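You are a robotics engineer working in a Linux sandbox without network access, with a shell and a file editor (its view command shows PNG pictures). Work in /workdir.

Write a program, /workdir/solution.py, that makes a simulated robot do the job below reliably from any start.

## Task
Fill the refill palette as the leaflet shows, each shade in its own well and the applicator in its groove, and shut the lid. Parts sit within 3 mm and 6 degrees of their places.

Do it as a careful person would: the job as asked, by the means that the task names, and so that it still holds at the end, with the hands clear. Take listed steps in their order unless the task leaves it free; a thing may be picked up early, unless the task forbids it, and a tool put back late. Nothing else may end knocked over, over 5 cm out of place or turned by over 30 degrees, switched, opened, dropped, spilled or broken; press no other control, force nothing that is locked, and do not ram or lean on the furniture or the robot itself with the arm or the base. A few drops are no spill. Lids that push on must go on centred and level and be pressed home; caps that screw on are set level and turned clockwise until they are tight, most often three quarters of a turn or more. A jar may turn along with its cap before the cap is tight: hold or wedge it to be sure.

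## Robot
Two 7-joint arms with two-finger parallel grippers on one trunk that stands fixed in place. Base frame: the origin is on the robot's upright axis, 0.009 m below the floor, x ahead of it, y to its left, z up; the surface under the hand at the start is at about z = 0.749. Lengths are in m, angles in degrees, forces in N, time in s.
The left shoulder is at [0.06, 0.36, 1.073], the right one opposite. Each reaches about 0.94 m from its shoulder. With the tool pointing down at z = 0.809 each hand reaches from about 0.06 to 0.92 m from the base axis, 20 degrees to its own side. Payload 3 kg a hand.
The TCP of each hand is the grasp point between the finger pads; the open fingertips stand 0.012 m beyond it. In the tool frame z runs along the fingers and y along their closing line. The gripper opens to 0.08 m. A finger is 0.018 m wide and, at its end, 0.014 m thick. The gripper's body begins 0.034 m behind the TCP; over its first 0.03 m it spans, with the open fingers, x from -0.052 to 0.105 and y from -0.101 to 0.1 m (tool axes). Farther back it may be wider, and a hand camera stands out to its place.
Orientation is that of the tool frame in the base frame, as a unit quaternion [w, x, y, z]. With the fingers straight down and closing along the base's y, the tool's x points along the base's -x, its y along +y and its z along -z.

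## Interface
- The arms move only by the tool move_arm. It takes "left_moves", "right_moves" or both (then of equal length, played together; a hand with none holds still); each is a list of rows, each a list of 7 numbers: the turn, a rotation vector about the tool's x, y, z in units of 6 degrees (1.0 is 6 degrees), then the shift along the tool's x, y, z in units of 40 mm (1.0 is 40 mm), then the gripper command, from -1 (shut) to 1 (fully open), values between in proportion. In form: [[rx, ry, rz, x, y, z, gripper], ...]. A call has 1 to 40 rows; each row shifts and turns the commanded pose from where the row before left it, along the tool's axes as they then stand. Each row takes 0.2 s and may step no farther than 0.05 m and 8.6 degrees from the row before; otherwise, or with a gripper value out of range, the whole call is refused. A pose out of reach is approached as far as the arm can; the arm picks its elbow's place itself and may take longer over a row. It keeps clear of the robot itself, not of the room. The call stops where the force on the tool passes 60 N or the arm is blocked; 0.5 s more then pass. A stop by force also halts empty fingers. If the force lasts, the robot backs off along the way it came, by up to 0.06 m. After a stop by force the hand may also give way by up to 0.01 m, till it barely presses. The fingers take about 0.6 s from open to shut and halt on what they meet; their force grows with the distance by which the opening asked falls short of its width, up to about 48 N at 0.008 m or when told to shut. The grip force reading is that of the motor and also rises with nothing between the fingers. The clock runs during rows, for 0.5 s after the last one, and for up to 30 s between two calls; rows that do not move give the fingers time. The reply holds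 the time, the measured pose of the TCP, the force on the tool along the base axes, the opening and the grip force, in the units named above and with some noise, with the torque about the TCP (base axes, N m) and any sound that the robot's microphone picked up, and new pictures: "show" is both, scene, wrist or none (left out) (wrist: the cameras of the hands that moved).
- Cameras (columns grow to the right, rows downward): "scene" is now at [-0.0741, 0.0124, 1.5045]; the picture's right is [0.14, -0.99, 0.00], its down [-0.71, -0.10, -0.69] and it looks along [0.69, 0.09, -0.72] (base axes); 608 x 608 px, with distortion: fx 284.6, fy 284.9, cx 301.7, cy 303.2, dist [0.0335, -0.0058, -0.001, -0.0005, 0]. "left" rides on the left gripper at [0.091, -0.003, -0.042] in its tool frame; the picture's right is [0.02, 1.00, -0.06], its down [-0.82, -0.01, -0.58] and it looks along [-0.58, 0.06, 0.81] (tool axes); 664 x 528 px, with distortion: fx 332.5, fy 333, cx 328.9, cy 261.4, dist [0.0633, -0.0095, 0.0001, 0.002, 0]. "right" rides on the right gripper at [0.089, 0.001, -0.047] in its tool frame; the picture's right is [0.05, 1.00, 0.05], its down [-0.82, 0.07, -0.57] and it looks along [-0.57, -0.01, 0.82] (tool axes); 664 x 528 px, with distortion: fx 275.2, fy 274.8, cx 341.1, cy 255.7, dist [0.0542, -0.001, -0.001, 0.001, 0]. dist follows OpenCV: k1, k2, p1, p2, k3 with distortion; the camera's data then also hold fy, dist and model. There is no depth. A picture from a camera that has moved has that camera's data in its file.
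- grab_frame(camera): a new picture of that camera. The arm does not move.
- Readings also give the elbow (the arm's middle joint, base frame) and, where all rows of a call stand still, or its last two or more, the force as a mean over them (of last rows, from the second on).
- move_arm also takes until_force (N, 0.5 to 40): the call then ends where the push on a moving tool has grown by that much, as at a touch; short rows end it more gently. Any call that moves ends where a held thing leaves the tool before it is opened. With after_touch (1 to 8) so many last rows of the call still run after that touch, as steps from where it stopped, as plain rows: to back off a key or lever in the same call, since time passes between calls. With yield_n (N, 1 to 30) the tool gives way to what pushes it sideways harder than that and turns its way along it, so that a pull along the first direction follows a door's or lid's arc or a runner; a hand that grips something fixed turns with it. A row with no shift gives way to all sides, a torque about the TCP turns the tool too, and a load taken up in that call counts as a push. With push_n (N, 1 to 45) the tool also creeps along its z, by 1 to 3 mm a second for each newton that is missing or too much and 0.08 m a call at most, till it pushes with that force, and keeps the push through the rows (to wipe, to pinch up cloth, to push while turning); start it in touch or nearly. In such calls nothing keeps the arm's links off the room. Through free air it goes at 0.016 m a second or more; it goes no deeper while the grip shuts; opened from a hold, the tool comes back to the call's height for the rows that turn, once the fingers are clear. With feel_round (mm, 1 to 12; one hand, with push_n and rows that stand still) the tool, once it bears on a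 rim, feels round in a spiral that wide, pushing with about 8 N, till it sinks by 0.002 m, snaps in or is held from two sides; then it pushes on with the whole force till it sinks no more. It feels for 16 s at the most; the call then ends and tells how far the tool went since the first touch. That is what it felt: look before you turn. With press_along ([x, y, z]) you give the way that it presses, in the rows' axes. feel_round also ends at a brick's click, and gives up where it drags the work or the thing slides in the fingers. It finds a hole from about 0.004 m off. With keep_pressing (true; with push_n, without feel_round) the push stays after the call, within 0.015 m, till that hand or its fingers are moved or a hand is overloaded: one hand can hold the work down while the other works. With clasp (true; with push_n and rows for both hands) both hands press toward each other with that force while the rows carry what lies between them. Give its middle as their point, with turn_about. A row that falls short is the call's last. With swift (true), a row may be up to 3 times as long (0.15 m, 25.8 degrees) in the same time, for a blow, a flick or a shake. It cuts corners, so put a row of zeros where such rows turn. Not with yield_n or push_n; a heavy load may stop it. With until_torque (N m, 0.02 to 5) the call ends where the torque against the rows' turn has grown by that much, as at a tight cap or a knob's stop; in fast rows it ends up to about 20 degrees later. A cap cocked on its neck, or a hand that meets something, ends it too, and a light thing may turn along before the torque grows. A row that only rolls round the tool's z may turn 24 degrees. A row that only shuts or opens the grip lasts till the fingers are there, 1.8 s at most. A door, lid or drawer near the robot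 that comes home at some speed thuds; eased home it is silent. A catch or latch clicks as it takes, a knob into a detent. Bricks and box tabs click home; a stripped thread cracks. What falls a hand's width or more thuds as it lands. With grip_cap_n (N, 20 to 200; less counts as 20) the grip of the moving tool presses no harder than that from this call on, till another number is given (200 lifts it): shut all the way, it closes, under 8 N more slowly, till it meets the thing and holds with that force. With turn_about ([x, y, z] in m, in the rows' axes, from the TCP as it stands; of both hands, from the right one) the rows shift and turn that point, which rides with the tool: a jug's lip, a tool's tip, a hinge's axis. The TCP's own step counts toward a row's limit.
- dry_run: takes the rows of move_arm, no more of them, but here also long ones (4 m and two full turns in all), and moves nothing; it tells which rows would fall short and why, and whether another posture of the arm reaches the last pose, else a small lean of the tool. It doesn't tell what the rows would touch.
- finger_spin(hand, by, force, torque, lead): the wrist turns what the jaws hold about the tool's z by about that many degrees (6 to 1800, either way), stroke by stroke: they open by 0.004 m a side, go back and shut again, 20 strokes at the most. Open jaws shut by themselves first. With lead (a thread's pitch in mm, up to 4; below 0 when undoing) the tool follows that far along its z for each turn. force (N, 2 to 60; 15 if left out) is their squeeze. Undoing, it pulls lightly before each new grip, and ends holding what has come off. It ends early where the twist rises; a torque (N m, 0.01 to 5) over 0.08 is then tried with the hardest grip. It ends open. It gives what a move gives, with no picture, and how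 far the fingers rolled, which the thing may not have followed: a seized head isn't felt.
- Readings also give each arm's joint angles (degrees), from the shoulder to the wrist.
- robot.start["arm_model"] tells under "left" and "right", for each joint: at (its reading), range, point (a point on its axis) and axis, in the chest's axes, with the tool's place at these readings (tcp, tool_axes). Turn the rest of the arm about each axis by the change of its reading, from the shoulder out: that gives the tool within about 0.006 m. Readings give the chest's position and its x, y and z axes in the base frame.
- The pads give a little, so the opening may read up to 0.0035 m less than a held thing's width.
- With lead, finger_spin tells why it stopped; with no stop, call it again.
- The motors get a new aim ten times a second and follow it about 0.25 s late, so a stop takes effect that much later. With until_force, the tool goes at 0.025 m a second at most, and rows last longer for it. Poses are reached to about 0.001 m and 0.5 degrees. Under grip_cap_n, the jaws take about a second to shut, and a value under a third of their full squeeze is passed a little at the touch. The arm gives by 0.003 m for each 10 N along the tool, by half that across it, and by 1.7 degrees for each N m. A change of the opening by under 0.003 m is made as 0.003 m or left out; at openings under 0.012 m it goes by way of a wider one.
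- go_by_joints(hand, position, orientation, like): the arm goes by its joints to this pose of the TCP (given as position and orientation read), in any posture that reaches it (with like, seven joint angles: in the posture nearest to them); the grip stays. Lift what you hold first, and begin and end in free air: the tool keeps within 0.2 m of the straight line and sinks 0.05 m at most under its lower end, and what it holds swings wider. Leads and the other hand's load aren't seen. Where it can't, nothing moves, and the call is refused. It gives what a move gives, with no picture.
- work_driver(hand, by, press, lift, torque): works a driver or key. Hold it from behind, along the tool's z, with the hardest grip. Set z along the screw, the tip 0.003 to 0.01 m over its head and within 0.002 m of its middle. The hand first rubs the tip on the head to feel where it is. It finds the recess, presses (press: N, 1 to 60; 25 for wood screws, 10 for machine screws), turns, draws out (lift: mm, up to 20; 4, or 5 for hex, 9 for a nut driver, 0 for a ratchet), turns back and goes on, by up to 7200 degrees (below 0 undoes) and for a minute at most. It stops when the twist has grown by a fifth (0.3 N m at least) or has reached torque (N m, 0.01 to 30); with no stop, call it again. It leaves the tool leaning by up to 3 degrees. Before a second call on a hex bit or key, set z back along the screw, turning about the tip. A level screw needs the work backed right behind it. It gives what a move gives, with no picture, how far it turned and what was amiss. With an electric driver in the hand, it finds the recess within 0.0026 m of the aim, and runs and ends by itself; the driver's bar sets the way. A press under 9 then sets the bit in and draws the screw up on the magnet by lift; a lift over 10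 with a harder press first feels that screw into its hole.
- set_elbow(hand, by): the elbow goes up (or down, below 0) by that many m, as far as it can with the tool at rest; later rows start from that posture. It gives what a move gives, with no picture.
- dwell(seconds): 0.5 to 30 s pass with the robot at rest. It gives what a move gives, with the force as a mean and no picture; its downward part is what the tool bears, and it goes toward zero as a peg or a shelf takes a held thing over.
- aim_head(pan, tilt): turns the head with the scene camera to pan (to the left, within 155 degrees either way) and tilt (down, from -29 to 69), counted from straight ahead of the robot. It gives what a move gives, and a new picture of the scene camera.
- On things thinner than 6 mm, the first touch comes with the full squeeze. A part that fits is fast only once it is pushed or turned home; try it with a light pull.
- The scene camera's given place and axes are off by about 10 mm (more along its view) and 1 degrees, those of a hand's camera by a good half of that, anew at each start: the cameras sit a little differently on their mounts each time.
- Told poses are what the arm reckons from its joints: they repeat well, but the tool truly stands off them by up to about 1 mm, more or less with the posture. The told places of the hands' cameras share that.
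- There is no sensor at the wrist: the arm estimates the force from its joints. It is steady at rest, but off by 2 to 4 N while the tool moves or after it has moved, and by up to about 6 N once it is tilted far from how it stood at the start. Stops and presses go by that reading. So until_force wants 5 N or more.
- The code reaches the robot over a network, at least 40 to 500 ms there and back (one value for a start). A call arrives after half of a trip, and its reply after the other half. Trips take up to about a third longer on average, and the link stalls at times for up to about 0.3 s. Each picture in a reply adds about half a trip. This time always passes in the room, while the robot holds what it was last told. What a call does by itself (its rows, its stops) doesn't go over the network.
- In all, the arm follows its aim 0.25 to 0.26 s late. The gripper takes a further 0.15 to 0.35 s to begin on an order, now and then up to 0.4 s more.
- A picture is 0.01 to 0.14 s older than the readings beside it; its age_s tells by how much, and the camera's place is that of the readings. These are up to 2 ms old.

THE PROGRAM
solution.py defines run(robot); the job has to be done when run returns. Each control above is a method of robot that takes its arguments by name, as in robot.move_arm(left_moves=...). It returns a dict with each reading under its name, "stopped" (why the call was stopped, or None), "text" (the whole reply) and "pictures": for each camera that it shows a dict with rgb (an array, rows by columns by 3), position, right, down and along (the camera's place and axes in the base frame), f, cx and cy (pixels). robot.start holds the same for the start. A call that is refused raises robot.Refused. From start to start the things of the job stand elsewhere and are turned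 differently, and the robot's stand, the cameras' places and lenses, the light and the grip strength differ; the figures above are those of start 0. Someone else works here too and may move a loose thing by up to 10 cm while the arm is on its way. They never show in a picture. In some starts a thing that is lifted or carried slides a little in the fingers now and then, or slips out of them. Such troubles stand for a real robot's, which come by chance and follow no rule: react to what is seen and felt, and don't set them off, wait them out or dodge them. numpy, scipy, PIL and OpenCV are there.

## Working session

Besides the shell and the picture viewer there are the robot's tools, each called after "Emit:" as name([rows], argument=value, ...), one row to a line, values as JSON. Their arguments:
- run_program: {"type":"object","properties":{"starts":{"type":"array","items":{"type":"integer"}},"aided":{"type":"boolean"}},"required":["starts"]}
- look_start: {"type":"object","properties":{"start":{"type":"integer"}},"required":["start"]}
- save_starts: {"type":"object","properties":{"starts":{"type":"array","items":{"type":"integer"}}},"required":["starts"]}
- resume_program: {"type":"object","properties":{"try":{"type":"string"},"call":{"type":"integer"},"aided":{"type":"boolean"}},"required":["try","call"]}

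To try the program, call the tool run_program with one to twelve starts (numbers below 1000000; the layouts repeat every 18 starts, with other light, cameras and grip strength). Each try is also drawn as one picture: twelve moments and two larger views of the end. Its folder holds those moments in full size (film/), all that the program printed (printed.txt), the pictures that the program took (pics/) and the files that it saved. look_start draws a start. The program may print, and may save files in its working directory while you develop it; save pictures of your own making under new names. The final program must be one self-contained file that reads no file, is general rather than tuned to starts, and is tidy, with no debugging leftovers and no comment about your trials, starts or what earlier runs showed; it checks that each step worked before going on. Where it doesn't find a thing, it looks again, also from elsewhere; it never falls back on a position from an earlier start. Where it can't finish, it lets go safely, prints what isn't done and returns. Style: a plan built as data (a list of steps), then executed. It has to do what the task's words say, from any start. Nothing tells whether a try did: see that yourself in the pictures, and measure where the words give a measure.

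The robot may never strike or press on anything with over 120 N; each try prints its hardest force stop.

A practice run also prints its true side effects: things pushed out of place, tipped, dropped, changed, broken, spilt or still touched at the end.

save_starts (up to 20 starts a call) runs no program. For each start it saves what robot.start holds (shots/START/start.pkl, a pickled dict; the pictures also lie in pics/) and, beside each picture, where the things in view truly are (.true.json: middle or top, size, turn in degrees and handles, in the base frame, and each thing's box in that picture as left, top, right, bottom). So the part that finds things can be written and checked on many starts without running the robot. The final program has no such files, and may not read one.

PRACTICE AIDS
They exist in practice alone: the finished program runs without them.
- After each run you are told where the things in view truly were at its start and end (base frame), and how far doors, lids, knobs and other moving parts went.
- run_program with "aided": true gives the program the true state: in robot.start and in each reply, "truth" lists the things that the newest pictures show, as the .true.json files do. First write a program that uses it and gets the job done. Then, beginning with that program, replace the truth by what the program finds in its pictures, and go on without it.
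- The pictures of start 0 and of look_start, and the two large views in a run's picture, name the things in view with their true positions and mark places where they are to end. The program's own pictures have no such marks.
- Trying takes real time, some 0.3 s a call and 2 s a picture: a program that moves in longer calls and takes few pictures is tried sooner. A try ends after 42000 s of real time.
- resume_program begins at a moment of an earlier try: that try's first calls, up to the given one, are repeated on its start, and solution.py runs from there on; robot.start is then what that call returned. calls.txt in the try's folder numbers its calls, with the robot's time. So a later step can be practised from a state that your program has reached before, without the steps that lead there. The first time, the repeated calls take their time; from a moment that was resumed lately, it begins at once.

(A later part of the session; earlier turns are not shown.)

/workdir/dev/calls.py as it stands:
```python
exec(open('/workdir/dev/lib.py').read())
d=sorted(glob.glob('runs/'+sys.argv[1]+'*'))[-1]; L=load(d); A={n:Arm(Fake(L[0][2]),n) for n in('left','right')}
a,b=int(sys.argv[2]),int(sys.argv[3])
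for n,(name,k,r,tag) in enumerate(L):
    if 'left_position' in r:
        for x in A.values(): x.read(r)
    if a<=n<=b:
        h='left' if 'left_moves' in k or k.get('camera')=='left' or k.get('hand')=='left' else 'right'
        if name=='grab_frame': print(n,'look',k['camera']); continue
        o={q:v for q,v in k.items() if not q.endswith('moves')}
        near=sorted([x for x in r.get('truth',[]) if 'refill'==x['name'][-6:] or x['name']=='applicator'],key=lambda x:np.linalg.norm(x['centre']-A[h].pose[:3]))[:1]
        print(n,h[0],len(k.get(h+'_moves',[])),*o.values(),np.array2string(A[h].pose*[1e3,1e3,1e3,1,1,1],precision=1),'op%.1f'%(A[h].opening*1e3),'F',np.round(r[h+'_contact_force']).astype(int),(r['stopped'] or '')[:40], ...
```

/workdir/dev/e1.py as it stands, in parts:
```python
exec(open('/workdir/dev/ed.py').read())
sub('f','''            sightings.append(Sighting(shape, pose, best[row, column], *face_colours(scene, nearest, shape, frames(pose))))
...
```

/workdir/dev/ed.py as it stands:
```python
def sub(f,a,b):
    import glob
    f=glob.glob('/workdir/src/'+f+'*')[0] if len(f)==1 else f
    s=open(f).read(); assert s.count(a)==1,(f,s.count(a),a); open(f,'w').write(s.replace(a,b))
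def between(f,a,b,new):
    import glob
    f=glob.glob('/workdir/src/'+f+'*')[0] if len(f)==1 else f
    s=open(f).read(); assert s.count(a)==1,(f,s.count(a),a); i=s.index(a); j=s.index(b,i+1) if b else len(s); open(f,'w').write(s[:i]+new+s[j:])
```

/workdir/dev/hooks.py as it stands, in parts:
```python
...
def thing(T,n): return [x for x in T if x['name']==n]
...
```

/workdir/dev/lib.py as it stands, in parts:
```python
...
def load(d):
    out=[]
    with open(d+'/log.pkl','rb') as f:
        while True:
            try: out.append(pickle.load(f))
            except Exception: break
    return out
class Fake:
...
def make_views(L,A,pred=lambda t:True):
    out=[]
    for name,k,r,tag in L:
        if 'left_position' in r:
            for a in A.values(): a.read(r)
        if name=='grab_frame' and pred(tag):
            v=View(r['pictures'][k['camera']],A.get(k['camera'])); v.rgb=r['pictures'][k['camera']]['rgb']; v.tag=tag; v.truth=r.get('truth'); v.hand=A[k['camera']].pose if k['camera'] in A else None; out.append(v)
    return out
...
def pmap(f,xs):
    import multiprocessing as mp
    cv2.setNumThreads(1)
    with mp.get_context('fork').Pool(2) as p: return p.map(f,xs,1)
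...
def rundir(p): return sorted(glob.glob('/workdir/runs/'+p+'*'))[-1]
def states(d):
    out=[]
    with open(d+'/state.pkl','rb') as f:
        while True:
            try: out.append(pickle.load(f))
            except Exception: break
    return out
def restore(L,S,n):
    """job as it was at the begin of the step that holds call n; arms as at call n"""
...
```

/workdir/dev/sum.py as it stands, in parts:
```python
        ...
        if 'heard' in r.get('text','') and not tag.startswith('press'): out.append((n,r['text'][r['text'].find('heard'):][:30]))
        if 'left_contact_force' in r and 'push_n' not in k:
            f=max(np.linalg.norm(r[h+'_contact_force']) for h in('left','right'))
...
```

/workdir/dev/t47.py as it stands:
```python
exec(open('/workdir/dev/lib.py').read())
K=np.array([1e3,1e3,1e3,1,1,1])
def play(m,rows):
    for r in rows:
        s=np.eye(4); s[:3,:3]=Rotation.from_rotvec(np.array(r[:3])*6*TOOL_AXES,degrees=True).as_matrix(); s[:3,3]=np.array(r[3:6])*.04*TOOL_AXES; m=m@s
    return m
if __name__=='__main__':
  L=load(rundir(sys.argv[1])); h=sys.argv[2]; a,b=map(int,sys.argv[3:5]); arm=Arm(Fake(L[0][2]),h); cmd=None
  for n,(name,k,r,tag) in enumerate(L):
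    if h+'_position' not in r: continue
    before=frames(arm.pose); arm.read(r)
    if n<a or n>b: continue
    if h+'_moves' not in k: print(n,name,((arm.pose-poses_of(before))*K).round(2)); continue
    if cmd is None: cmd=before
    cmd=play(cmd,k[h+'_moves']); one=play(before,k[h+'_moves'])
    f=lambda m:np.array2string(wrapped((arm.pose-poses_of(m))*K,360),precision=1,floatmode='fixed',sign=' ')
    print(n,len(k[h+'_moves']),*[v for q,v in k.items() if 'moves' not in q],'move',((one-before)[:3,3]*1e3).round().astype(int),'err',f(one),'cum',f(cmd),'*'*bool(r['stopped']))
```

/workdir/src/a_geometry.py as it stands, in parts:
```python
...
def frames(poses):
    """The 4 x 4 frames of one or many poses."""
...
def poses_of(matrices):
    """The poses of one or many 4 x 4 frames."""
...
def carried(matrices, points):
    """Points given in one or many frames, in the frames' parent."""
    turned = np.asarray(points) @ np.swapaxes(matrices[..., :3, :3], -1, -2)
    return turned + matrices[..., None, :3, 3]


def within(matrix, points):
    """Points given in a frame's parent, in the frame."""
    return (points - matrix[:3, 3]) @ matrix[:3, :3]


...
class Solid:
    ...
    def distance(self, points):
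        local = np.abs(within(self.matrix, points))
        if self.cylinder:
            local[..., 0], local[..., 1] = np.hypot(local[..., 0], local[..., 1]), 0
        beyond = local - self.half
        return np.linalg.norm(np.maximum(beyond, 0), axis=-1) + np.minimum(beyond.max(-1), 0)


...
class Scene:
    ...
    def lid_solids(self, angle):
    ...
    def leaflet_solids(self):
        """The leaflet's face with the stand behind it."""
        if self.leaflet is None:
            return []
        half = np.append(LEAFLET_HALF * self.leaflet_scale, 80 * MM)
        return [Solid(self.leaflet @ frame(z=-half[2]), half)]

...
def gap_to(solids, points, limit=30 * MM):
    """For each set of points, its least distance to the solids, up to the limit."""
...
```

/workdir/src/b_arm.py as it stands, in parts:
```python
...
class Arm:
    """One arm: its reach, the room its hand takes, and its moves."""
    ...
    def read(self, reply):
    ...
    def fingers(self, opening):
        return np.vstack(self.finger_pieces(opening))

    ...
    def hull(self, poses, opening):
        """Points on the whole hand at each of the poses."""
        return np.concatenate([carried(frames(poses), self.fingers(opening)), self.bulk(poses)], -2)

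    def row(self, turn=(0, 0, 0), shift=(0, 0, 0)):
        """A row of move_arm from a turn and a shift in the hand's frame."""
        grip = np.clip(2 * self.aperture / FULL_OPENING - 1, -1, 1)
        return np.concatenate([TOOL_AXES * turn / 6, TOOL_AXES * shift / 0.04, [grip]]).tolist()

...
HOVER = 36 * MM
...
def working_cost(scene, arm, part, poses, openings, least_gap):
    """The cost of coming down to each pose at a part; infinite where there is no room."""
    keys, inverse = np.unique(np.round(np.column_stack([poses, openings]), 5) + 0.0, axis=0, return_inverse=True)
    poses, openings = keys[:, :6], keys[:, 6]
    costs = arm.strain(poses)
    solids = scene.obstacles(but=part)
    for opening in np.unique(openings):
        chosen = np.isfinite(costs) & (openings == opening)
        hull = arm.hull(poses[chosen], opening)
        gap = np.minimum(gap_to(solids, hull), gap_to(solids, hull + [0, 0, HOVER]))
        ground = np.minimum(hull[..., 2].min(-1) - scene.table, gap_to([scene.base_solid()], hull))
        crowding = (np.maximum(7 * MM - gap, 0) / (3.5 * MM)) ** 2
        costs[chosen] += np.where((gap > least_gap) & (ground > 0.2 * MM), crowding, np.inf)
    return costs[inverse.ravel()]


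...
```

Emit:
run_program(starts=[154,144,115,120,24,34], aided=true)

```text
start 154: the program ran to its end; ended at 1012 s after 563 calls; force stops 0; side effects: none; picture: runs/039_start154/film.png
truly, at the start (base frame, m): refill palette middle [0.644, -0.031, 0.754], turned -70.0 degrees; eyeshadow refill middle [0.572, -0.232, 0.758], turned 5.0 degrees; eyeshadow refill middle [0.564, 0.179, 0.76], turned -89.0 degrees; eyeshadow refill middle [0.687, 0.146, 0.76], turned -168.0 degrees; eyeshadow refill middle [0.651, 0.256, 0.76], turned 160.0 degrees; eyeshadow refill middle [0.642, -0.278, 0.76], turned 123.0 degrees; eyeshadow refill middle [0.638, -0.21, 0.76], turned 42.0 degrees; eyeshadow refill middle [0.774, -0.26, 0.76], turned -162.0 degrees; eyeshadow refill middle [0.74, 0.148, 0.76], turned 161.0 degrees; highlighter refill middle [0.789, -0.138, 0.754], turned 176.0 degrees; blush refill middle [0.559, 0.104, 0.754], turned -137.0 degrees; bronzer refill middle [0.604, 0.275, 0.76], turned -168.0 degrees; applicator middle [0.759, -0.3, 0.759], turned -159.0 degrees; shade board middle [0.669, 0.21, 0.751], turned -106.0 degrees; refill palette lid middle [0.763, 0.012, 0.797], turned to 140.0 degrees (shut 0.0, open 140.0); shade board middle [0.706, -0.247, 0.751], turned -83.0 degrees
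truly, at the end (base frame, m): refill palette middle [0.579, -0.084, 0.754], turned -62.0 degrees; eyeshadow refill middle [0.581, -0.004, 0.76], turned 3.0 degrees; eyeshadow refill middle [0.6, -0.039, 0.76], turned -93.0 degrees; eyeshadow refill middle [0.62, -0.075, 0.76], turned -139.0 degrees; eyeshadow refill middle [0.639, -0.111, 0.76], turned 174.0 degrees; eyeshadow refill middle [0.546, -0.023, 0.76], turned 122.0 degrees; eyeshadow refill middle [0.566, -0.058, 0.76], turned 42.0 degrees; eyeshadow refill middle [0.585, -0.094, 0.76], turned -119.0 degrees; eyeshadow refill middle [0.604, -0.129, 0.76], turned 143.0 degrees; highlighter refill middle [0.513, -0.048, 0.76], turned 118.0 degrees; blush refill middle [0.539, -0.095, 0.76], turned -62.0 degrees; bronzer refill middle [0.564, -0.143, 0.76], turned 118.0 degrees; applicator middle [0.617, -0.155, 0.759], turned 118.0 degrees
truly, parts that move: refill palette lid turns from 0 (shut) to 140 (open) degrees: 140 at the start, -0 to 140 on the way, -0 at the end
calibrate hand left: the palette is no longer where it was
The palette is filled and its lid is shut.

start 144: the program ran to its end; ended at 1237 s after 673 calls; force stops 0; side effects: none; picture: runs/039_start144/film.png
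truly, at the start (base frame, m): refill palette middle [0.674, 0.0, 0.755], turned 6.0 degrees; eyeshadow refill middle [0.588, -0.184, 0.762], turned 170.0 degrees; eyeshadow refill middle [0.561, 0.355, 0.755], turned 33.0 degrees; eyeshadow refill middle [0.516, -0.183, 0.755], turned -45.0 degrees; eyeshadow refill middle [0.71, 0.136, 0.762], turned 112.0 degrees; eyeshadow refill middle [0.739, -0.205, 0.762], turned 10.0 degrees; eyeshadow refill middle [0.621, 0.27, 0.762], turned -91.0 degrees; eyeshadow refill middle [0.68, 0.22, 0.762], turned 112.0 degrees; eyeshadow refill middle [0.651, -0.256, 0.762], turned 102.0 degrees; bronzer refill middle [0.801, 0.277, 0.755], turned 18.0 degrees; blush refill middle [0.666, -0.188, 0.762], turned -101.0 degrees; highlighter refill middle [0.586, 0.177, 0.762], turned -53.0 degrees; applicator middle [0.741, -0.291, 0.761], turned 72.0 degrees; refill palette lid middle [0.659, 0.132, 0.8], turned to 140.0 degrees (shut 0.0, open 140.0); shade board middle [0.653, 0.214, 0.752], turned -109.0 degrees; shade board middle [0.646, -0.233, 0.752], turned -101.0 degrees
truly, at the end (base frame, m): refill palette middle [0.669, 0.0, 0.755], turned 7.0 degrees; eyeshadow refill middle [0.592, 0.032, 0.761], turned 174.0 degrees; eyeshadow refill middle [0.633, 0.038, 0.761], turned 52.0 degrees; eyeshadow refill middle [0.675, 0.043, 0.761], turned -40.0 degrees; eyeshadow refill middle [0.718, 0.048, 0.761], turned 146.0 degrees; eyeshadow refill middle [0.597, -0.009, 0.761], turned 11.0 degrees; eyeshadow refill middle [0.639, -0.004, 0.761], turned -83.0 degrees; eyeshadow refill middle [0.681, 0.002, 0.761], turned -138.0 degrees; eyeshadow refill middle [0.723, 0.007, 0.761], turned 108.0 degrees; bronzer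 refill middle [0.609, -0.051, 0.761], turned 7.0 degrees; blush refill middle [0.665, -0.044, 0.761], turned -173.0 degrees; highlighter refill middle [0.721, -0.037, 0.761], turned 7.0 degrees; applicator middle [0.753, 0.009, 0.76], turned -173.0 degrees
truly, parts that move: refill palette lid turns from 0 (shut) to 140 (open) degrees: 140 at the start, -0 to 140 on the way, -0 at the end
seat eyeshadow 2: stopped in row 6 (left hand): the held thing left the tool
find parts: not found: eyeshadow 2
seat eyeshadow 2: there is no room to take it
seat eyeshadow 1: eyeshadow 1 is no longer where it was
The palette is filled and its lid is shut.

start 115: the program ran to its end; ended at 842 s after 515 calls; force stops 0; side effects: none; picture: runs/039_start115/film.png
truly, at the start (base frame, m): refill palette middle [0.621, 0.04, 0.745], turned -75.0 degrees; eyeshadow refill middle [0.777, -0.243, 0.745], turned 166.0 degrees; eyeshadow refill middle [0.637, 0.205, 0.751], turned 27.0 degrees; eyeshadow refill middle [0.592, -0.158, 0.751], turned -52.0 degrees; eyeshadow refill middle [0.532, -0.177, 0.745], turned 74.0 degrees; eyeshadow refill middle [0.519, 0.213, 0.751], turned -92.0 degrees; eyeshadow refill middle [0.782, 0.294, 0.745], turned 92.0 degrees; eyeshadow refill middle [0.655, -0.089, 0.751], turned 139.0 degrees; eyeshadow refill middle [0.519, 0.273, 0.751], turned -104.0 degrees; highlighter refill middle [0.727, -0.131, 0.751], turned -163.0 degrees; blush refill middle [0.547, 0.198, 0.751], turned 166.0 degrees; bronzer refill middle [0.685, 0.3, 0.751], turned 89.0 degrees; applicator middle [0.758, -0.161, 0.75], turned -30.0 degrees; shade board middle [0.621, 0.237, 0.742], turned -91.0 degrees; shade board middle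 [0.694, -0.142, 0.742], turned -77.0 degrees; refill palette lid middle [0.744, 0.072, 0.788], turned to 140.0 degrees (shut 0.0, open 140.0)
truly, at the end (base frame, m): refill palette middle [0.618, 0.037, 0.745], turned -74.0 degrees; eyeshadow refill middle [0.638, 0.115, 0.751], turned 167.0 degrees; eyeshadow refill middle [0.649, 0.076, 0.751], turned 45.0 degrees; eyeshadow refill middle [0.66, 0.037, 0.751], turned -51.0 degrees; eyeshadow refill middle [0.672, -0.002, 0.751], turned 74.0 degrees; eyeshadow refill middle [0.598, 0.104, 0.751], turned -89.0 degrees; eyeshadow refill middle [0.609, 0.065, 0.751], turned 93.0 degrees; eyeshadow refill middle [0.621, 0.026, 0.751], turned 141.0 degrees; eyeshadow refill middle [0.632, -0.013, 0.751], turned -100.0 degrees; highlighter refill middle [0.561, 0.087, 0.751], turned 106.0 degrees; blush refill middle [0.577, 0.035, 0.751], turned 106.0 degrees; bronzer refill middle [0.591, -0.018, 0.751], turned 106.0 degrees; applicator middle [0.64, -0.041, 0.75], turned -74.0 degrees
truly, parts that move: refill palette lid turns from 0 (shut) to 140 (open) degrees: 140 at the start, -0 to 140 on the way, -0 at the end
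The palette is filled and its lid is shut.

start 120: the program ran to its end; ended at 1425 s after 722 calls; force stops 0; side effects: none; picture: runs/039_start120/film.png
truly, at the start (base frame, m): refill palette middle [0.652, -0.039, 0.739], turned -92.0 degrees; eyeshadow refill middle [0.706, -0.176, 0.744], turned 103.0 degrees; eyeshadow refill middle [0.551, 0.227, 0.739], turned 143.0 degrees; eyeshadow refill middle [0.669, 0.262, 0.744], turned -126.0 degrees; eyeshadow refill middle [0.878, -0.113, 0.739], turned -13.0 degrees; eyeshadow refill middle [0.869, -0.195, 0.744], turned -146.0 degrees; eyeshadow refill middle [0.817, 0.182, 0.744], turned -8.0 degrees; eyeshadow refill middle [0.643, 0.117, 0.739], turned -47.0 degrees; eyeshadow refill middle [0.83, -0.251, 0.744], turned -44.0 degrees; bronzer refill middle [0.803, 0.252, 0.744], turned -58.0 degrees; blush refill middle [0.769, -0.166, 0.744], turned -136.0 degrees; highlighter refill middle [0.71, 0.196, 0.744], turned -6.0 degrees; applicator middle [0.766, -0.249, 0.744], turned -159.0 degrees; refill palette lid middle [0.784, -0.043, 0.783], turned to 140.0 degrees (shut 0.0, open 140.0); shade board middle [0.775, -0.227, 0.735], turned -80.0 degrees; shade board middle [0.711, 0.207, 0.735], turned -91.0 degrees
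truly, at the end (base frame, m): refill palette middle [0.645, -0.038, 0.739], turned -89.0 degrees; eyeshadow refill middle [0.686, 0.035, 0.745], turned 104.0 degrees; eyeshadow refill middle [0.687, -0.007, 0.745], turned 144.0 degrees; eyeshadow refill middle [0.687, -0.05, 0.745], turned -124.0 degrees; eyeshadow refill middle [0.688, -0.092, 0.745], turned -41.0 degrees; eyeshadow refill middle [0.644, 0.034, 0.745], turned -141.0 degrees; eyeshadow refill middle [0.644, -0.008, 0.745], turned -6.0 degrees; eyeshadow refill middle [0.645, -0.051, 0.745], turned -46.0 degrees; eyeshadow refill middle [0.646, -0.092, 0.745], turned -46.0 degrees; bronzer refill middle [0.601, 0.026, 0.745], turned -89.0 degrees; blush refill middle [0.602, -0.03, 0.745], turned -89.0 degrees; highlighter refill middle [0.603, -0.086, 0.745], turned 91.0 degrees; applicator middle [0.646, -0.123, 0.744], turned 91.0 degrees
truly, parts that move: refill palette lid turns from 0 (shut) to 140 (open) degrees: 140 at the start, -0 to 140 on the way, -0 at the end
seat oblong refill 2: there is no room to take it
seat oblong refill 2: the fingers met something on their way down
seat oblong refill 2: the fingers met something on their way down
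The palette is filled and its lid is shut.

start 24: the program ran to its end; ended at 780 s after 499 calls; force stops 0; side effects: none; picture: runs/039_start24/film.png
truly, at the start (base frame, m): refill palette middle [0.646, 0.025, 0.741], turned -92.0 degrees; eyeshadow refill middle [0.601, 0.274, 0.746], turned -102.0 degrees; eyeshadow refill middle [0.728, 0.206, 0.746], turned -42.0 degrees; eyeshadow refill middle [0.604, -0.195, 0.746], turned 95.0 degrees; eyeshadow refill middle [0.679, -0.194, 0.746], turned 152.0 degrees; eyeshadow refill middle [0.634, -0.129, 0.746], turned -177.0 degrees; eyeshadow refill middle [0.633, -0.233, 0.746], turned 134.0 degrees; eyeshadow refill middle [0.777, 0.222, 0.746], turned 10.0 degrees; eyeshadow refill middle [0.701, 0.328, 0.741], turned 94.0 degrees; bronzer refill middle [0.68, 0.185, 0.746], turned -60.0 degrees; blush refill middle [0.716, -0.129, 0.746], turned 132.0 degrees; highlighter refill middle [0.763, 0.281, 0.746], turned -117.0 degrees; applicator middle [0.744, -0.282, 0.746], turned 149.0 degrees; shade board middle [0.695, -0.197, 0.738], turned -103.0 degrees; shade board middle [0.692, 0.234, 0.738], turned -88.0 degrees; refill palette lid middle [0.77, 0.021, 0.782], turned to 140.0 degrees (shut 0.0, open 140.0)
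truly, at the end (base frame, m): refill palette middle [0.651, 0.021, 0.741], turned -89.0 degrees; eyeshadow refill middle [0.689, 0.089, 0.746], turned -101.0 degrees; eyeshadow refill middle [0.689, 0.05, 0.746], turned -44.0 degrees; eyeshadow refill middle [0.69, 0.011, 0.746], turned 125.0 degrees; eyeshadow refill middle [0.69, -0.029, 0.746], turned 151.0 degrees; eyeshadow refill middle [0.65, 0.089, 0.746], turned -175.0 degrees; eyeshadow refill middle [0.65, 0.049, 0.746], turned 135.0 degrees; eyeshadow refill middle [0.651, 0.01, 0.746], turned 9.0 degrees; eyeshadow refill middle [0.651, -0.029, 0.746], turned 94.0 degrees; bronzer refill middle [0.61, 0.082, 0.746], turned -89.0 degrees; blush refill middle [0.611, 0.029, 0.746], turned 91.0 degrees; highlighter refill middle [0.611, -0.023, 0.746], turned -89.0 degrees; applicator middle [0.65, -0.057, 0.746], turned 91.0 degrees
truly, parts that move: refill palette lid turns from 0 (shut) to 140 (open) degrees: 140 at the start, -0 to 140 on the way, -0 at the end
The palette is filled and its lid is shut.

start 34: the program ran to its end; ended at 1008 s after 569 calls; force stops 0; side effects: none; picture: runs/039_start34/film.png
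truly, at the start (base frame, m): refill palette middle [0.605, -0.218, 0.746], turned -111.0 degrees; eyeshadow refill middle [0.674, -0.051, 0.752], turned -109.0 degrees; eyeshadow refill middle [0.71, -0.425, 0.752], turned -36.0 degrees; eyeshadow refill middle [0.575, -0.451, 0.752], turned 140.0 degrees; eyeshadow refill middle [0.498, -0.439, 0.752], turned 26.0 degrees; eyeshadow refill middle [0.73, -0.034, 0.752], turned -162.0 degrees; eyeshadow refill middle [0.637, 0.065, 0.752], turned -148.0 degrees; eyeshadow refill middle [0.611, -0.381, 0.752], turned 57.0 degrees; eyeshadow refill middle [0.792, 0.043, 0.752], turned 160.0 degrees; bronzer refill middle [0.732, 0.081, 0.752], turned 173.0 degrees; blush refill middle [0.839, -0.016, 0.752], turned 45.0 degrees; highlighter refill middle [0.676, -0.403, 0.752], turned 68.0 degrees; applicator middle [0.754, -0.475, 0.749], turned -118.0 degrees; shade board middle [0.617, -0.418, 0.743], turned -94.0 degrees; refill palette lid middle [0.724, -0.264, 0.789], turned to 140.0 degrees (shut 0.0, open 140.0); shade board middle [0.73, 0.014, 0.743], turned -91.0 degrees
truly, at the end (base frame, m): refill palette middle [0.602, -0.216, 0.746], turned -111.0 degrees; eyeshadow refill middle [0.664, -0.166, 0.752], turned -146.0 degrees; eyeshadow refill middle [0.65, -0.204, 0.752], turned -131.0 degrees; eyeshadow refill middle [0.635, -0.242, 0.752], turned 148.0 degrees; eyeshadow refill middle [0.62, -0.279, 0.752], turned 28.0 degrees; eyeshadow refill middle [0.626, -0.151, 0.752], turned -167.0 degrees; eyeshadow refill middle [0.612, -0.189, 0.752], turned -155.0 degrees; eyeshadow refill middle [0.597, -0.227, 0.752], turned 65.0 degrees; eyeshadow refill middle [0.582, -0.265, 0.752], turned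 136.0 degrees; bronzer refill middle [0.586, -0.143, 0.752], turned -111.0 degrees; blush refill middle [0.566, -0.193, 0.752], turned 69.0 degrees; highlighter refill middle [0.547, -0.244, 0.752], turned 69.0 degrees; applicator middle [0.571, -0.292, 0.751], turned -111.0 degrees; shade board middle [0.617, -0.418, 0.743], turned -94.0 degrees
truly, parts that move: refill palette lid turns from 0 (shut) to 140 (open) degrees: 140 at the start, -0 to 140 on the way, -0 at the end
seat oblong refill 1: stopped in row 10 (left hand): the held thing left the tool
seat oblong refill 2: there is no room to take it
The palette is filled and its lid is shut.
```

```bash
cd /workdir && cat > dev/t50.py <<'E'
exec(open('/workdir/dev/t47.py').read().split("if __name__")[0])
def one(d):
    L=load(d); S=states(d); out=[]; A={n:Arm(Fake(L[0][2]),n) for n in('left','right')}
    for i,s in enumerate(S[:-1]):
        if not s['step'].startswith('seat '): continue
        feels=[n for n in range(s['n']+1,S[i+1]['n']+1) if 'until_force' in L[n][1]]; row=[]
        for n in feels[1:]:
            h='left' if 'left_moves' in L[n][1] else 'right'; arm=A[h]
            arm.read([x[2] for x in L[:n] if 'left_position' in x[2]][-1]); goal=poses_of(play(frames(arm.pose),L[n][1][h+'_moves'])); arm.read(L[n][2])
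            tips=(carried(frames(arm.pose),arm.fingers(arm.opening))[:,2].min()-s['scene']['palette'][2])*1e3-.5
            row.append('top%.1f(%.1f)'%(tips,4.5*s['scene']['scale']) if arm.opening<.004 else '%.1f'%((arm.pose-goal)[2]*1e3))
        if row: out.append(s['step'][5]+':'+','.join(row)+'!'*(S[i+1]['step']=='let go'))
    T=L[-1][2]['truth']
    return d[5:]+' '+' '.join(out)+' | end tilts '+str([x['tilt'] for x in T if x['name'].endswith(' refill') or x['name']=='applicator'])
print('\n'.join(pmap(one,sorted(glob.glob('runs/%s*'%sys.argv[1])))))
E
python dev/t50.py 039; grep -n -B3 "FAILED" runs/039_start120/trace.txt | cut -c1-150
python - <<'E'
exec(open('/workdir/dev/lib.py').read())
L=load(rundir('039_start154')); last=None
for n,(name,k,r,tag) in enumerate(L[:70]):
    P=thing(r.get('truth',[]),'refill palette')
    if P and (last is None or np.linalg.norm(np.subtract(P[0]['centre'],last))>.003):
        last=P[0]['centre']; print(n,name,tag,last,r.get('left_position'),r.get('left_contact_force'))
E
```

```text
039_start115 e:-0.3 e:-0.1 e:0.5 e:-0.1 e:0.2 e:-0.1 e:1.7,2.3,-0.2 e:0.5 o:2.4,3.4,0.4 o:1.8,2.1,3.0,-0.1 o:3.0,3.1,3.0,0.1 a:0.3,top4.8(4.4) | end tilts [0, 0, 0, 0, 0, 0, 0, 0, 0, 0, 0, 0]
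039_start120 e:1.5,1.6,1.3 e:-0.4 e:-0.2 e:0.4 e:0.4 e:-0.1 e:0.8 e:1.2 o:-0.0 o:2.9,3.0,-0.2 o:-0.1 a:-0.0,top4.7(4.5) | end tilts [0, 0, 0, 0, 0, 0, 0, 0, 0, 0, 0, 0]
039_start144 e:0.0 e:0.4 e:-0.2 e:0.3 e:-0.1 e:-0.1 e:-0.5 e:-0.3 o:0.0 o:0.8 o:0.6 a:-0.1,top4.5(4.5) | end tilts [0, 0, 0, 0, 0, 0, 0, 0, 0, 0, 0, 0]
039_start154 e:0.0 e:-0.1 e:0.9 e:1.2 e:1.9,1.0 e:3.7,3.2,4.7,4.1,4.1,3.4 e:0.8 e:-0.2 o:2.0,1.5,2.4,-0.3 o:-0.2 o:3.1,3.2,3.0,1.0 a:0.2,top4.4(4.4) | end tilts [0, 0, 0, 0, 0, 0, 0, 0, 0, 0, 0, 0]
039_start24 e:0.5 e:-0.2 e:0.6 e:1.0 e:3.4,3.5,-0.5 e:-0.3 e:-0.5 e:-0.5 o:1.8,0.3 o:0.0 o:0.7 a:0.1,top3.6(4.2) | end tilts [0, 0, 0, 0, 0, 0, 0, 0, 0, 0, 0, 0]
039_start34 e:-0.1 e:0.2 e:0.1 e:1.1 e:1.4,1.6,1.6,0.2 e:0.1 e:0.6 e:0.1 o:2.0,3.2,1.2 o:0.3 o:0.0 a:-0.2,top4.5(4.4) | end tilts [0, 0, 0, 0, 0, 0, 0, 0, 0, 0, 0, 0]
119-! 506 lid 108.50 3.60
120-  506 STEP seat oblong refill 2 cpu 138
121-  515 measure [ 769.  -165.5   12.1    0.     0.    44.5] 0.95 up [0.  0.5 0.2 0.5 0. ]
122:! 515 FAILED seat oblong refill 2
--
131-  543 measure [ 768.8 -165.6   11.6    0.     0.    44.6] 1.00 up [-0.2  0.4 -0.3  0.6  0. ]
132-  546 shift oblong refill 2 1.64 1.00 0.21
133-! 547 touch seat oblong refill 2 [ 0.3 -0.6 10.3]
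134:! 547 FAILED seat oblong refill 2
--
139-  560 measure [ 768.9 -165.7   12.1    0.     0.    44.5] 0.94 up [-0.1  0.3  0.2  0.5  0. ]
140-  564 shift oblong refill 2 0.46 1.00 0.21
141-! 565 touch seat oblong refill 2 [0.1 0.6 8.5]
142:! 565 FAILED seat oblong refill 2
0 start  [0.644, -0.031, 0.754] [0.6446, 0.2078, 1.0542] [0.0, 0.0, 0.0]
24 move_arm calibrate hand left [0.608, -0.059, 0.754] [0.6217, -0.0302, 0.815] [-2.7, 0.9, 1.0]
25 move_arm calibrate hand left [0.582, -0.078, 0.754] [0.622, -0.03, 0.8152] [-2.8, 1.3, 0.3]
```

```bash
cd /workdir && python dev/calls.py 039_start120 545 549 j | cut -c1-190; python dev/calls.py 039_start120 563 566 j | cut -c1-190; sed -n 116,160p runs/039_start120/trace.txt | grep -E "STEP|lid|took|touch" | cut -c1-90 | tr '\n' '|'; python - <<'E'
exec(open('/workdir/dev/lib.py').read())
d=rundir('039_start120'); L=load(d); S=states(d); print()
for n in 500,506,535,546,547,549,564,565,567,590:
    T=L[n][2].get('truth',[]); print(n,[(x['name'][-7:],x['centre'],x.get('now',x.get('yaw'))) for x in T if 'palette' in x['name']])
for n in 547,565:
    job=restore(L,S,n); sc=job.scene; arm=job.arms[1]; H=arm.hull(arm.pose,arm.opening)
    for nm,so in('lid',sc.lid_solids(sc.lid)),('leaf',sc.leaflet_solids()):
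        D=np.min([s.distance(H) for s in so],0); print(n,nm,sc.lid,'%.1f'%(D.min()*1e3),(within(frames(arm.pose),H[D.argmin()])*1e3).round())
E
```

```text
545 r 14 [ 765.7 -168.7  791.1   19.5  -20.    44.7] op32.6 F [-1  1  0]  ([769, -166, 744], 0) [ -5  51  21  99   4  10 -42]
546 look right
547 r 10 6 [ 765.8 -169.4  763.3   19.6  -20.    44.7] op32.6 F [0 1 2] stopped in row 10 (right hand): the forc ([769, -166, 744], 0) [ -5  55  21  97   3   8 -43]
548 r 4 [ 765.8 -169.4  763.5   19.6  -20.    44.7] op32.6 F [0 1 2]  ([769, -166, 744], 0) [ -5  54  21  97   3   8 -43]
549 r 4 [ 753.6 -180.4  794.6   19.5  -20.    44.7] op32.6 F [0 1 1]  ([769, -166, 744], 0) [ -7  49  23 103   4   8 -43]
563 r 1 [ 766.  -169.1  791.4   19.6  -20.    44.5] op30.0 F [0 2 2]  ([769, -166, 744], 0) [ -6  51  22  99   1  10 -40]
564 look right
565 r 10 6 [ 765.8 -168.3  762.    19.9  -19.9   44.6] op30.0 F [0 1 4] stopped in row 10 (right hand): the forc ([769, -166, 744], 0) [ -6  55  22  97   0   8 -41]
566 r 4 [ 765.6 -168.3  761.8   19.8  -19.9   44.6] op30.0 F [0 1 2]  ([769, -166, 744], 0) [ -6  55  22  97   0   8 -41]
  492 lid 136.00 1.00|! 506 lid 108.50 3.60|  506 STEP seat oblong refill 2 cpu 138|  515 STEP let go cpu 141|  516 STEP make room for lid cpu 143|  516 STEP swing lid 137 cpu 143|  522 lid 104.50 -0.40|  535 lid 138.50 1.00|  535 STEP seat oblong refill 2 cpu 144|! 547 touch seat oblong refill 2 [ 0.3 -0.6 10.3]|  547 STEP let go cpu 146|  549 STEP find parts cpu 146|  553 STEP make room for lid cpu 149|  553 STEP seat oblong refill 2 cpu 149|! 565 touch seat oblong refill 2 [0.1 0.6 8.5]|  565 STEP let go cpu 151|  567 STEP find parts cpu 151|  571 STEP make room for lid cpu 155|  571 STEP set aside oblong refill 2 cpu 155|  585 took right 38.22 [ 16.3 -11.6  54.6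] -0.72|  594 STEP seat oblong refill 2 cpu 161|  607 touch seat oblong refill 2 [-0.2 -0.2  3.5]|  613 took left 2.16 [  0.    0.  -31.6] -0.93|  627 STEP seat applicator cpu 164|
500 [('palette', [0.645, -0.041, 0.739], -90.0), ('tte lid', [0.744, -0.04, 0.812], 105.0), ('leaflet', [1.006, 0.033, 0.865], -78.0)]
506 [('palette', [0.645, -0.041, 0.739], -90.0), ('tte lid', [0.744, -0.04, 0.812], 104.9)]
535 [('palette', [0.645, -0.039, 0.739], -90.0), ('tte lid', [0.776, -0.039, 0.786], 137.5)]
546 [('palette', [0.645, -0.039, 0.739], -90.0), ('tte lid', [0.776, -0.039, 0.786], 137.5), ('leaflet', [1.006, 0.033, 0.865], -78.0)]
547 [('palette', [0.651, -0.039, 0.759], -90.0), ('tte lid', [0.791, -0.038, 0.762], 140.0), ('leaflet', [1.006, 0.033, 0.865], -78.0)]
549 [('palette', [0.646, -0.039, 0.739], -90.0), ('tte lid', [0.776, -0.038, 0.786], 137.1), ('leaflet', [1.006, 0.033, 0.865], -78.0)]
564 [('palette', [0.646, -0.039, 0.739], -90.0), ('tte lid', [0.776, -0.038, 0.786], 137.1), ('leaflet', [1.006, 0.033, 0.865], -78.0)]
565 [('palette', [0.652, -0.04, 0.76], -89.0), ('tte lid', [0.792, -0.037, 0.761], 140.0), ('leaflet', [1.006, 0.033, 0.865], -78.0)]
567 [('palette', [0.647, -0.04, 0.739], -89.0), ('tte lid', [0.776, -0.037, 0.787], 136.6), ('leaflet', [1.006, 0.033, 0.865], -78.0)]
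590 [('palette', [0.647, -0.04, 0.739], -89.0), ('tte lid', [0.776, -0.037, 0.787], 136.6)]
547 lid 138.5 0.7 [ 9. 30. -8.]
547 leaf 138.5 145.0 [  23. -104.   33.]
565 lid 138.5 1.1 [ 9. 29. -8.]
565 leaf 138.5 143.8 [  23. -104.   33.]
```

```bash
cd /workdir && cat dev/t25.py | head -30; (time python dev/t25.py) > /tmp/before.txt 2>&1; python - <<'E'
exec(open('dev/ed.py').read())
sub('b','''        gap = np.minimum(gap_to(solids, hull), gap_to(solids, hull + [0, 0, HOVER]))
''','''        gap = np.min([gap_to(solids, hull + [0, 0, height]) for height in np.linspace(0, HOVER, 5)], 0)
''')
E
(time python dev/t25.py) > /tmp/after.txt 2>&1; cut -c1-170 /tmp/before.txt | tail -24; cut -c1-170 /tmp/after.txt | tail -24
```

```text
exec(open('/workdir/dev/lib.py').read())
import time
d=rundir('025_start106'); L=load(d); S=states(d); job=restore(L,S,390); del L; t=transfer_aside(job.scene,job.arms,job.scene.parts[9]); print(t.arm,t.cost,t.pick,t.place)
def one(i):
    L,A=views_of(f'data/c{i}'); T=merged(L); del L; sc=true_scene(T); arms=list(A.values())
    sc.lid=140
    if sc.leaflet is None: return
    t=time.process_time(); P=plan_filling(sc,arms); t=time.process_time()-t
    slack=next((k for k in range(0,60,4) if tab_is_barred(replace(sc,leaflet=sc.leaflet@frame(z=k*MM)),arms)),99)
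    return i,slack,round(t),len(P),[str(s) for s in P if s.action in(Job.set_aside,Job.swing_lid)][:-1],str(P[-1])
for r in pmap(one,range(18)): print(r)
Still running in the background as job /tmp/bash_jobs.1000/cd6b954820f5 (pid 10554).
```

```bash
cd /workdir && cat > dev/t51.py <<'E'
exec(open('/workdir/dev/lib.py').read())
def one(d):
    L=load(d); out=[]; z0=None
    for n,(name,k,r,tag) in enumerate(L):
        P=thing(r.get('truth',[]),'refill palette')
        if not P: continue
        z0=z0 or P[0]['centre'][2]
        if P[0]['tilt']>2 or P[0]['centre'][2]-z0>.003: out.append('%d[%s]t%d,z%d'%(n,tag[:14],P[0]['tilt'],round((P[0]['centre'][2]-z0)*1e3)))
    return d[5:]+' '+' '.join(out[:6]) if out else ''
ds=[d for p in sys.argv[1:] for d in sorted(glob.glob('runs/%s*'%p)) if os.path.exists(d+'/log.pkl')]
print(len(ds)); print('\n'.join(filter(None,pmap(one,ds))))
E
python dev/t51.py 025 029 031 035 039
```

```text
22
039_start120 547[seat oblong re]t18,z20 548[let go]t18,z20 565[seat oblong re]t18,z21
```

```bash
cd /workdir; ls /tmp/bash_jobs.1000/cd6b954820f5; cat /tmp/bash_jobs.1000/cd6b954820f5/rc; tail -c 6000 /tmp/bash_jobs.1000/cd6b954820f5/stdout; tail -c 1000 /tmp/bash_jobs.1000/cd6b954820f5/stderr; grep -n "linspace(0, HOVER" src/b_arm.py; ps aux | grep t25 | head
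```

```text
pid
stderr
stdout
waiter
exec(open('/workdir/dev/lib.py').read())
import time
d=rundir('025_start106'); L=load(d); S=states(d); job=restore(L,S,390); del L; t=transfer_aside(job.scene,job.arms,job.scene.parts[9]); print(t.arm,t.cost,t.pick,t.place)
def one(i):
    L,A=views_of(f'data/c{i}'); T=merged(L); del L; sc=true_scene(T); arms=list(A.values())
    sc.lid=140
    if sc.leaflet is None: return
    t=time.process_time(); P=plan_filling(sc,arms); t=time.process_time()-t
    slack=next((k for k in range(0,60,4) if tab_is_barred(replace(sc,leaflet=sc.leaflet@frame(z=k*MM)),arms)),99)
    return i,slack,round(t),len(P),[str(s) for s in P if s.action in(Job.set_aside,Job.swing_lid)][:-1],str(P[-1])
for r in pmap(one,range(18)): print(r)
333:        gap = np.min([gap_to(solids, hull + [0, 0, height]) for height in np.linspace(0, HOVER, 5)], 0)
agent    10630  0.0  0.0   4320  2700 ?        S    01:25   0:00 grep t25cat: /tmp/bash_jobs.1000/cd6b954820f5/rc: No such file or directory
```

```bash
cd /workdir; cat /tmp/before.txt; echo; cat /tmp/after.txt; wc -l src/*.py; nproc; sed -n 315,345p src/b_arm.py
```

```text
left 12.59145334802201 [  0.8345  -0.013    0.7629 -22.7591 -22.4949 -45.3345] [  0.6376   0.0705   0.7632 -32.       0.     -90.    ]
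(0, 99, 83, 18, ['swing lid 90', 'set aside eyesh3'], 'press lid')
(1, 44, 24, 16, [], 'press lid')
(2, 99, 27, 16, [], 'press lid')
(3, 40, 22, 16, [], 'press lid')
(4, 48, 29, 16, [], 'press lid')
(5, 40, 19, 16, [], 'press lid')
(6, 56, 22, 16, [], 'press lid')
(7, 44, 31, 16, [], 'press lid')
(8, 99, 27, 16, [], 'press lid')
(9, 99, 31, 16, [], 'press lid')
(10, 52, 28, 16, [], 'press lid')
(11, 28, 42, 17, ['swing lid 90'], 'press lid')
(12, 99, 33, 20, ['swing lid 70', 'set aside eyesh3', 'swing lid 137', 'swing lid 90'], 'press lid')
(13, 48, 18, 16, [], 'press lid')
(14, 36, 21, 16, [], 'press lid')
(15, 99, 27, 16, [], 'press lid')
(16, 99, 24, 17, ['set aside blush1'], 'press lid')
(17, 28, 18, 16, [], 'press lid')

real	4m45.599s
user	9m0.717s
sys	0m14.162s

left 12.59145334802201 [  0.8345  -0.013    0.7629 -22.7591 -22.4949 -45.3345] [  0.6376   0.0705   0.7632 -32.       0.     -90.    ]
  258 src/a_geometry.py
  500 src/b_arm.py
  181 src/c_view.py
  140 src/d_palette.py
   70 src/e_leaflet.py
  248 src/f_parts.py
  530 src/g_job.py
 1927 total
2
        hand = frame(lean_y=pitch) @ frame(z=height + FINGERTIP)
        taken.append(pinch @ frame(z=abs(roll) / 8 * MM, lean_x=roll, yaw=skew) @ hand)
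        held.append(pinch @ hand)
        widths.append(2 * half[0 if turn % 180 == 90 else 1])
        costs.append((pitch / 12) ** 2 + abs(roll) / 3 + abs(skew) / 2 + ((deepest - depth) / (1.5 * MM)) ** 2
                     + (shift / 0.02) ** 2)
    return np.array(taken), np.array(held), np.array(widths), np.array(costs)


def working_cost(scene, arm, part, poses, openings, least_gap):
    """The cost of coming down to each pose at a part; infinite where there is no room."""
    keys, inverse = np.unique(np.round(np.column_stack([poses, openings]), 5) + 0.0, axis=0, return_inverse=True)
    poses, openings = keys[:, :6], keys[:, 6]
    costs = arm.strain(poses)
    solids = scene.obstacles(but=part)
    for opening in np.unique(openings):
        chosen = np.isfinite(costs) & (openings == opening)
        hull = arm.hull(poses[chosen], opening)
        gap = np.min([gap_to(solids, hull + [0, 0, height]) for height in np.linspace(0, HOVER, 5)], 0)
        ground = np.minimum(hull[..., 2].min(-1) - scene.table, gap_to([scene.base_solid()], hull))
        crowding = (np.maximum(7 * MM - gap, 0) / (3.5 * MM)) ** 2
        costs[chosen] += np.where((gap > least_gap) & (ground > 0.2 * MM), crowding, np.inf)
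    return costs[inverse.ravel()]


def release_poses(scene, arm, matrices, floor):
    """The hand poses of these frames, raised where the fingertips would reach under the floor."""
    poses = arm.poses_for(matrices)
    lowest = carried(matrices, arm.fingers(2 * ROUND.half[1] * scene.scale)[::3])[..., 2].min(-1)
    return raised(poses, np.maximum(floor + 0.8 * MM - lowest, 0))
```

```bash
cd /workdir; cat /tmp/after.txt; ls /tmp/bash_jobs.1000/cd6b954820f5; ps aux | grep t25 | head -4
```

```text
left 12.59145334802201 [  0.8345  -0.013    0.7629 -22.7591 -22.4949 -45.3345] [  0.6376   0.0705   0.7632 -32.       0.     -90.    ]
pid
stderr
stdout
waiter
agent    10772  0.0  0.0   4320  2672 ?        S    01:30   0:00 grep t25
```

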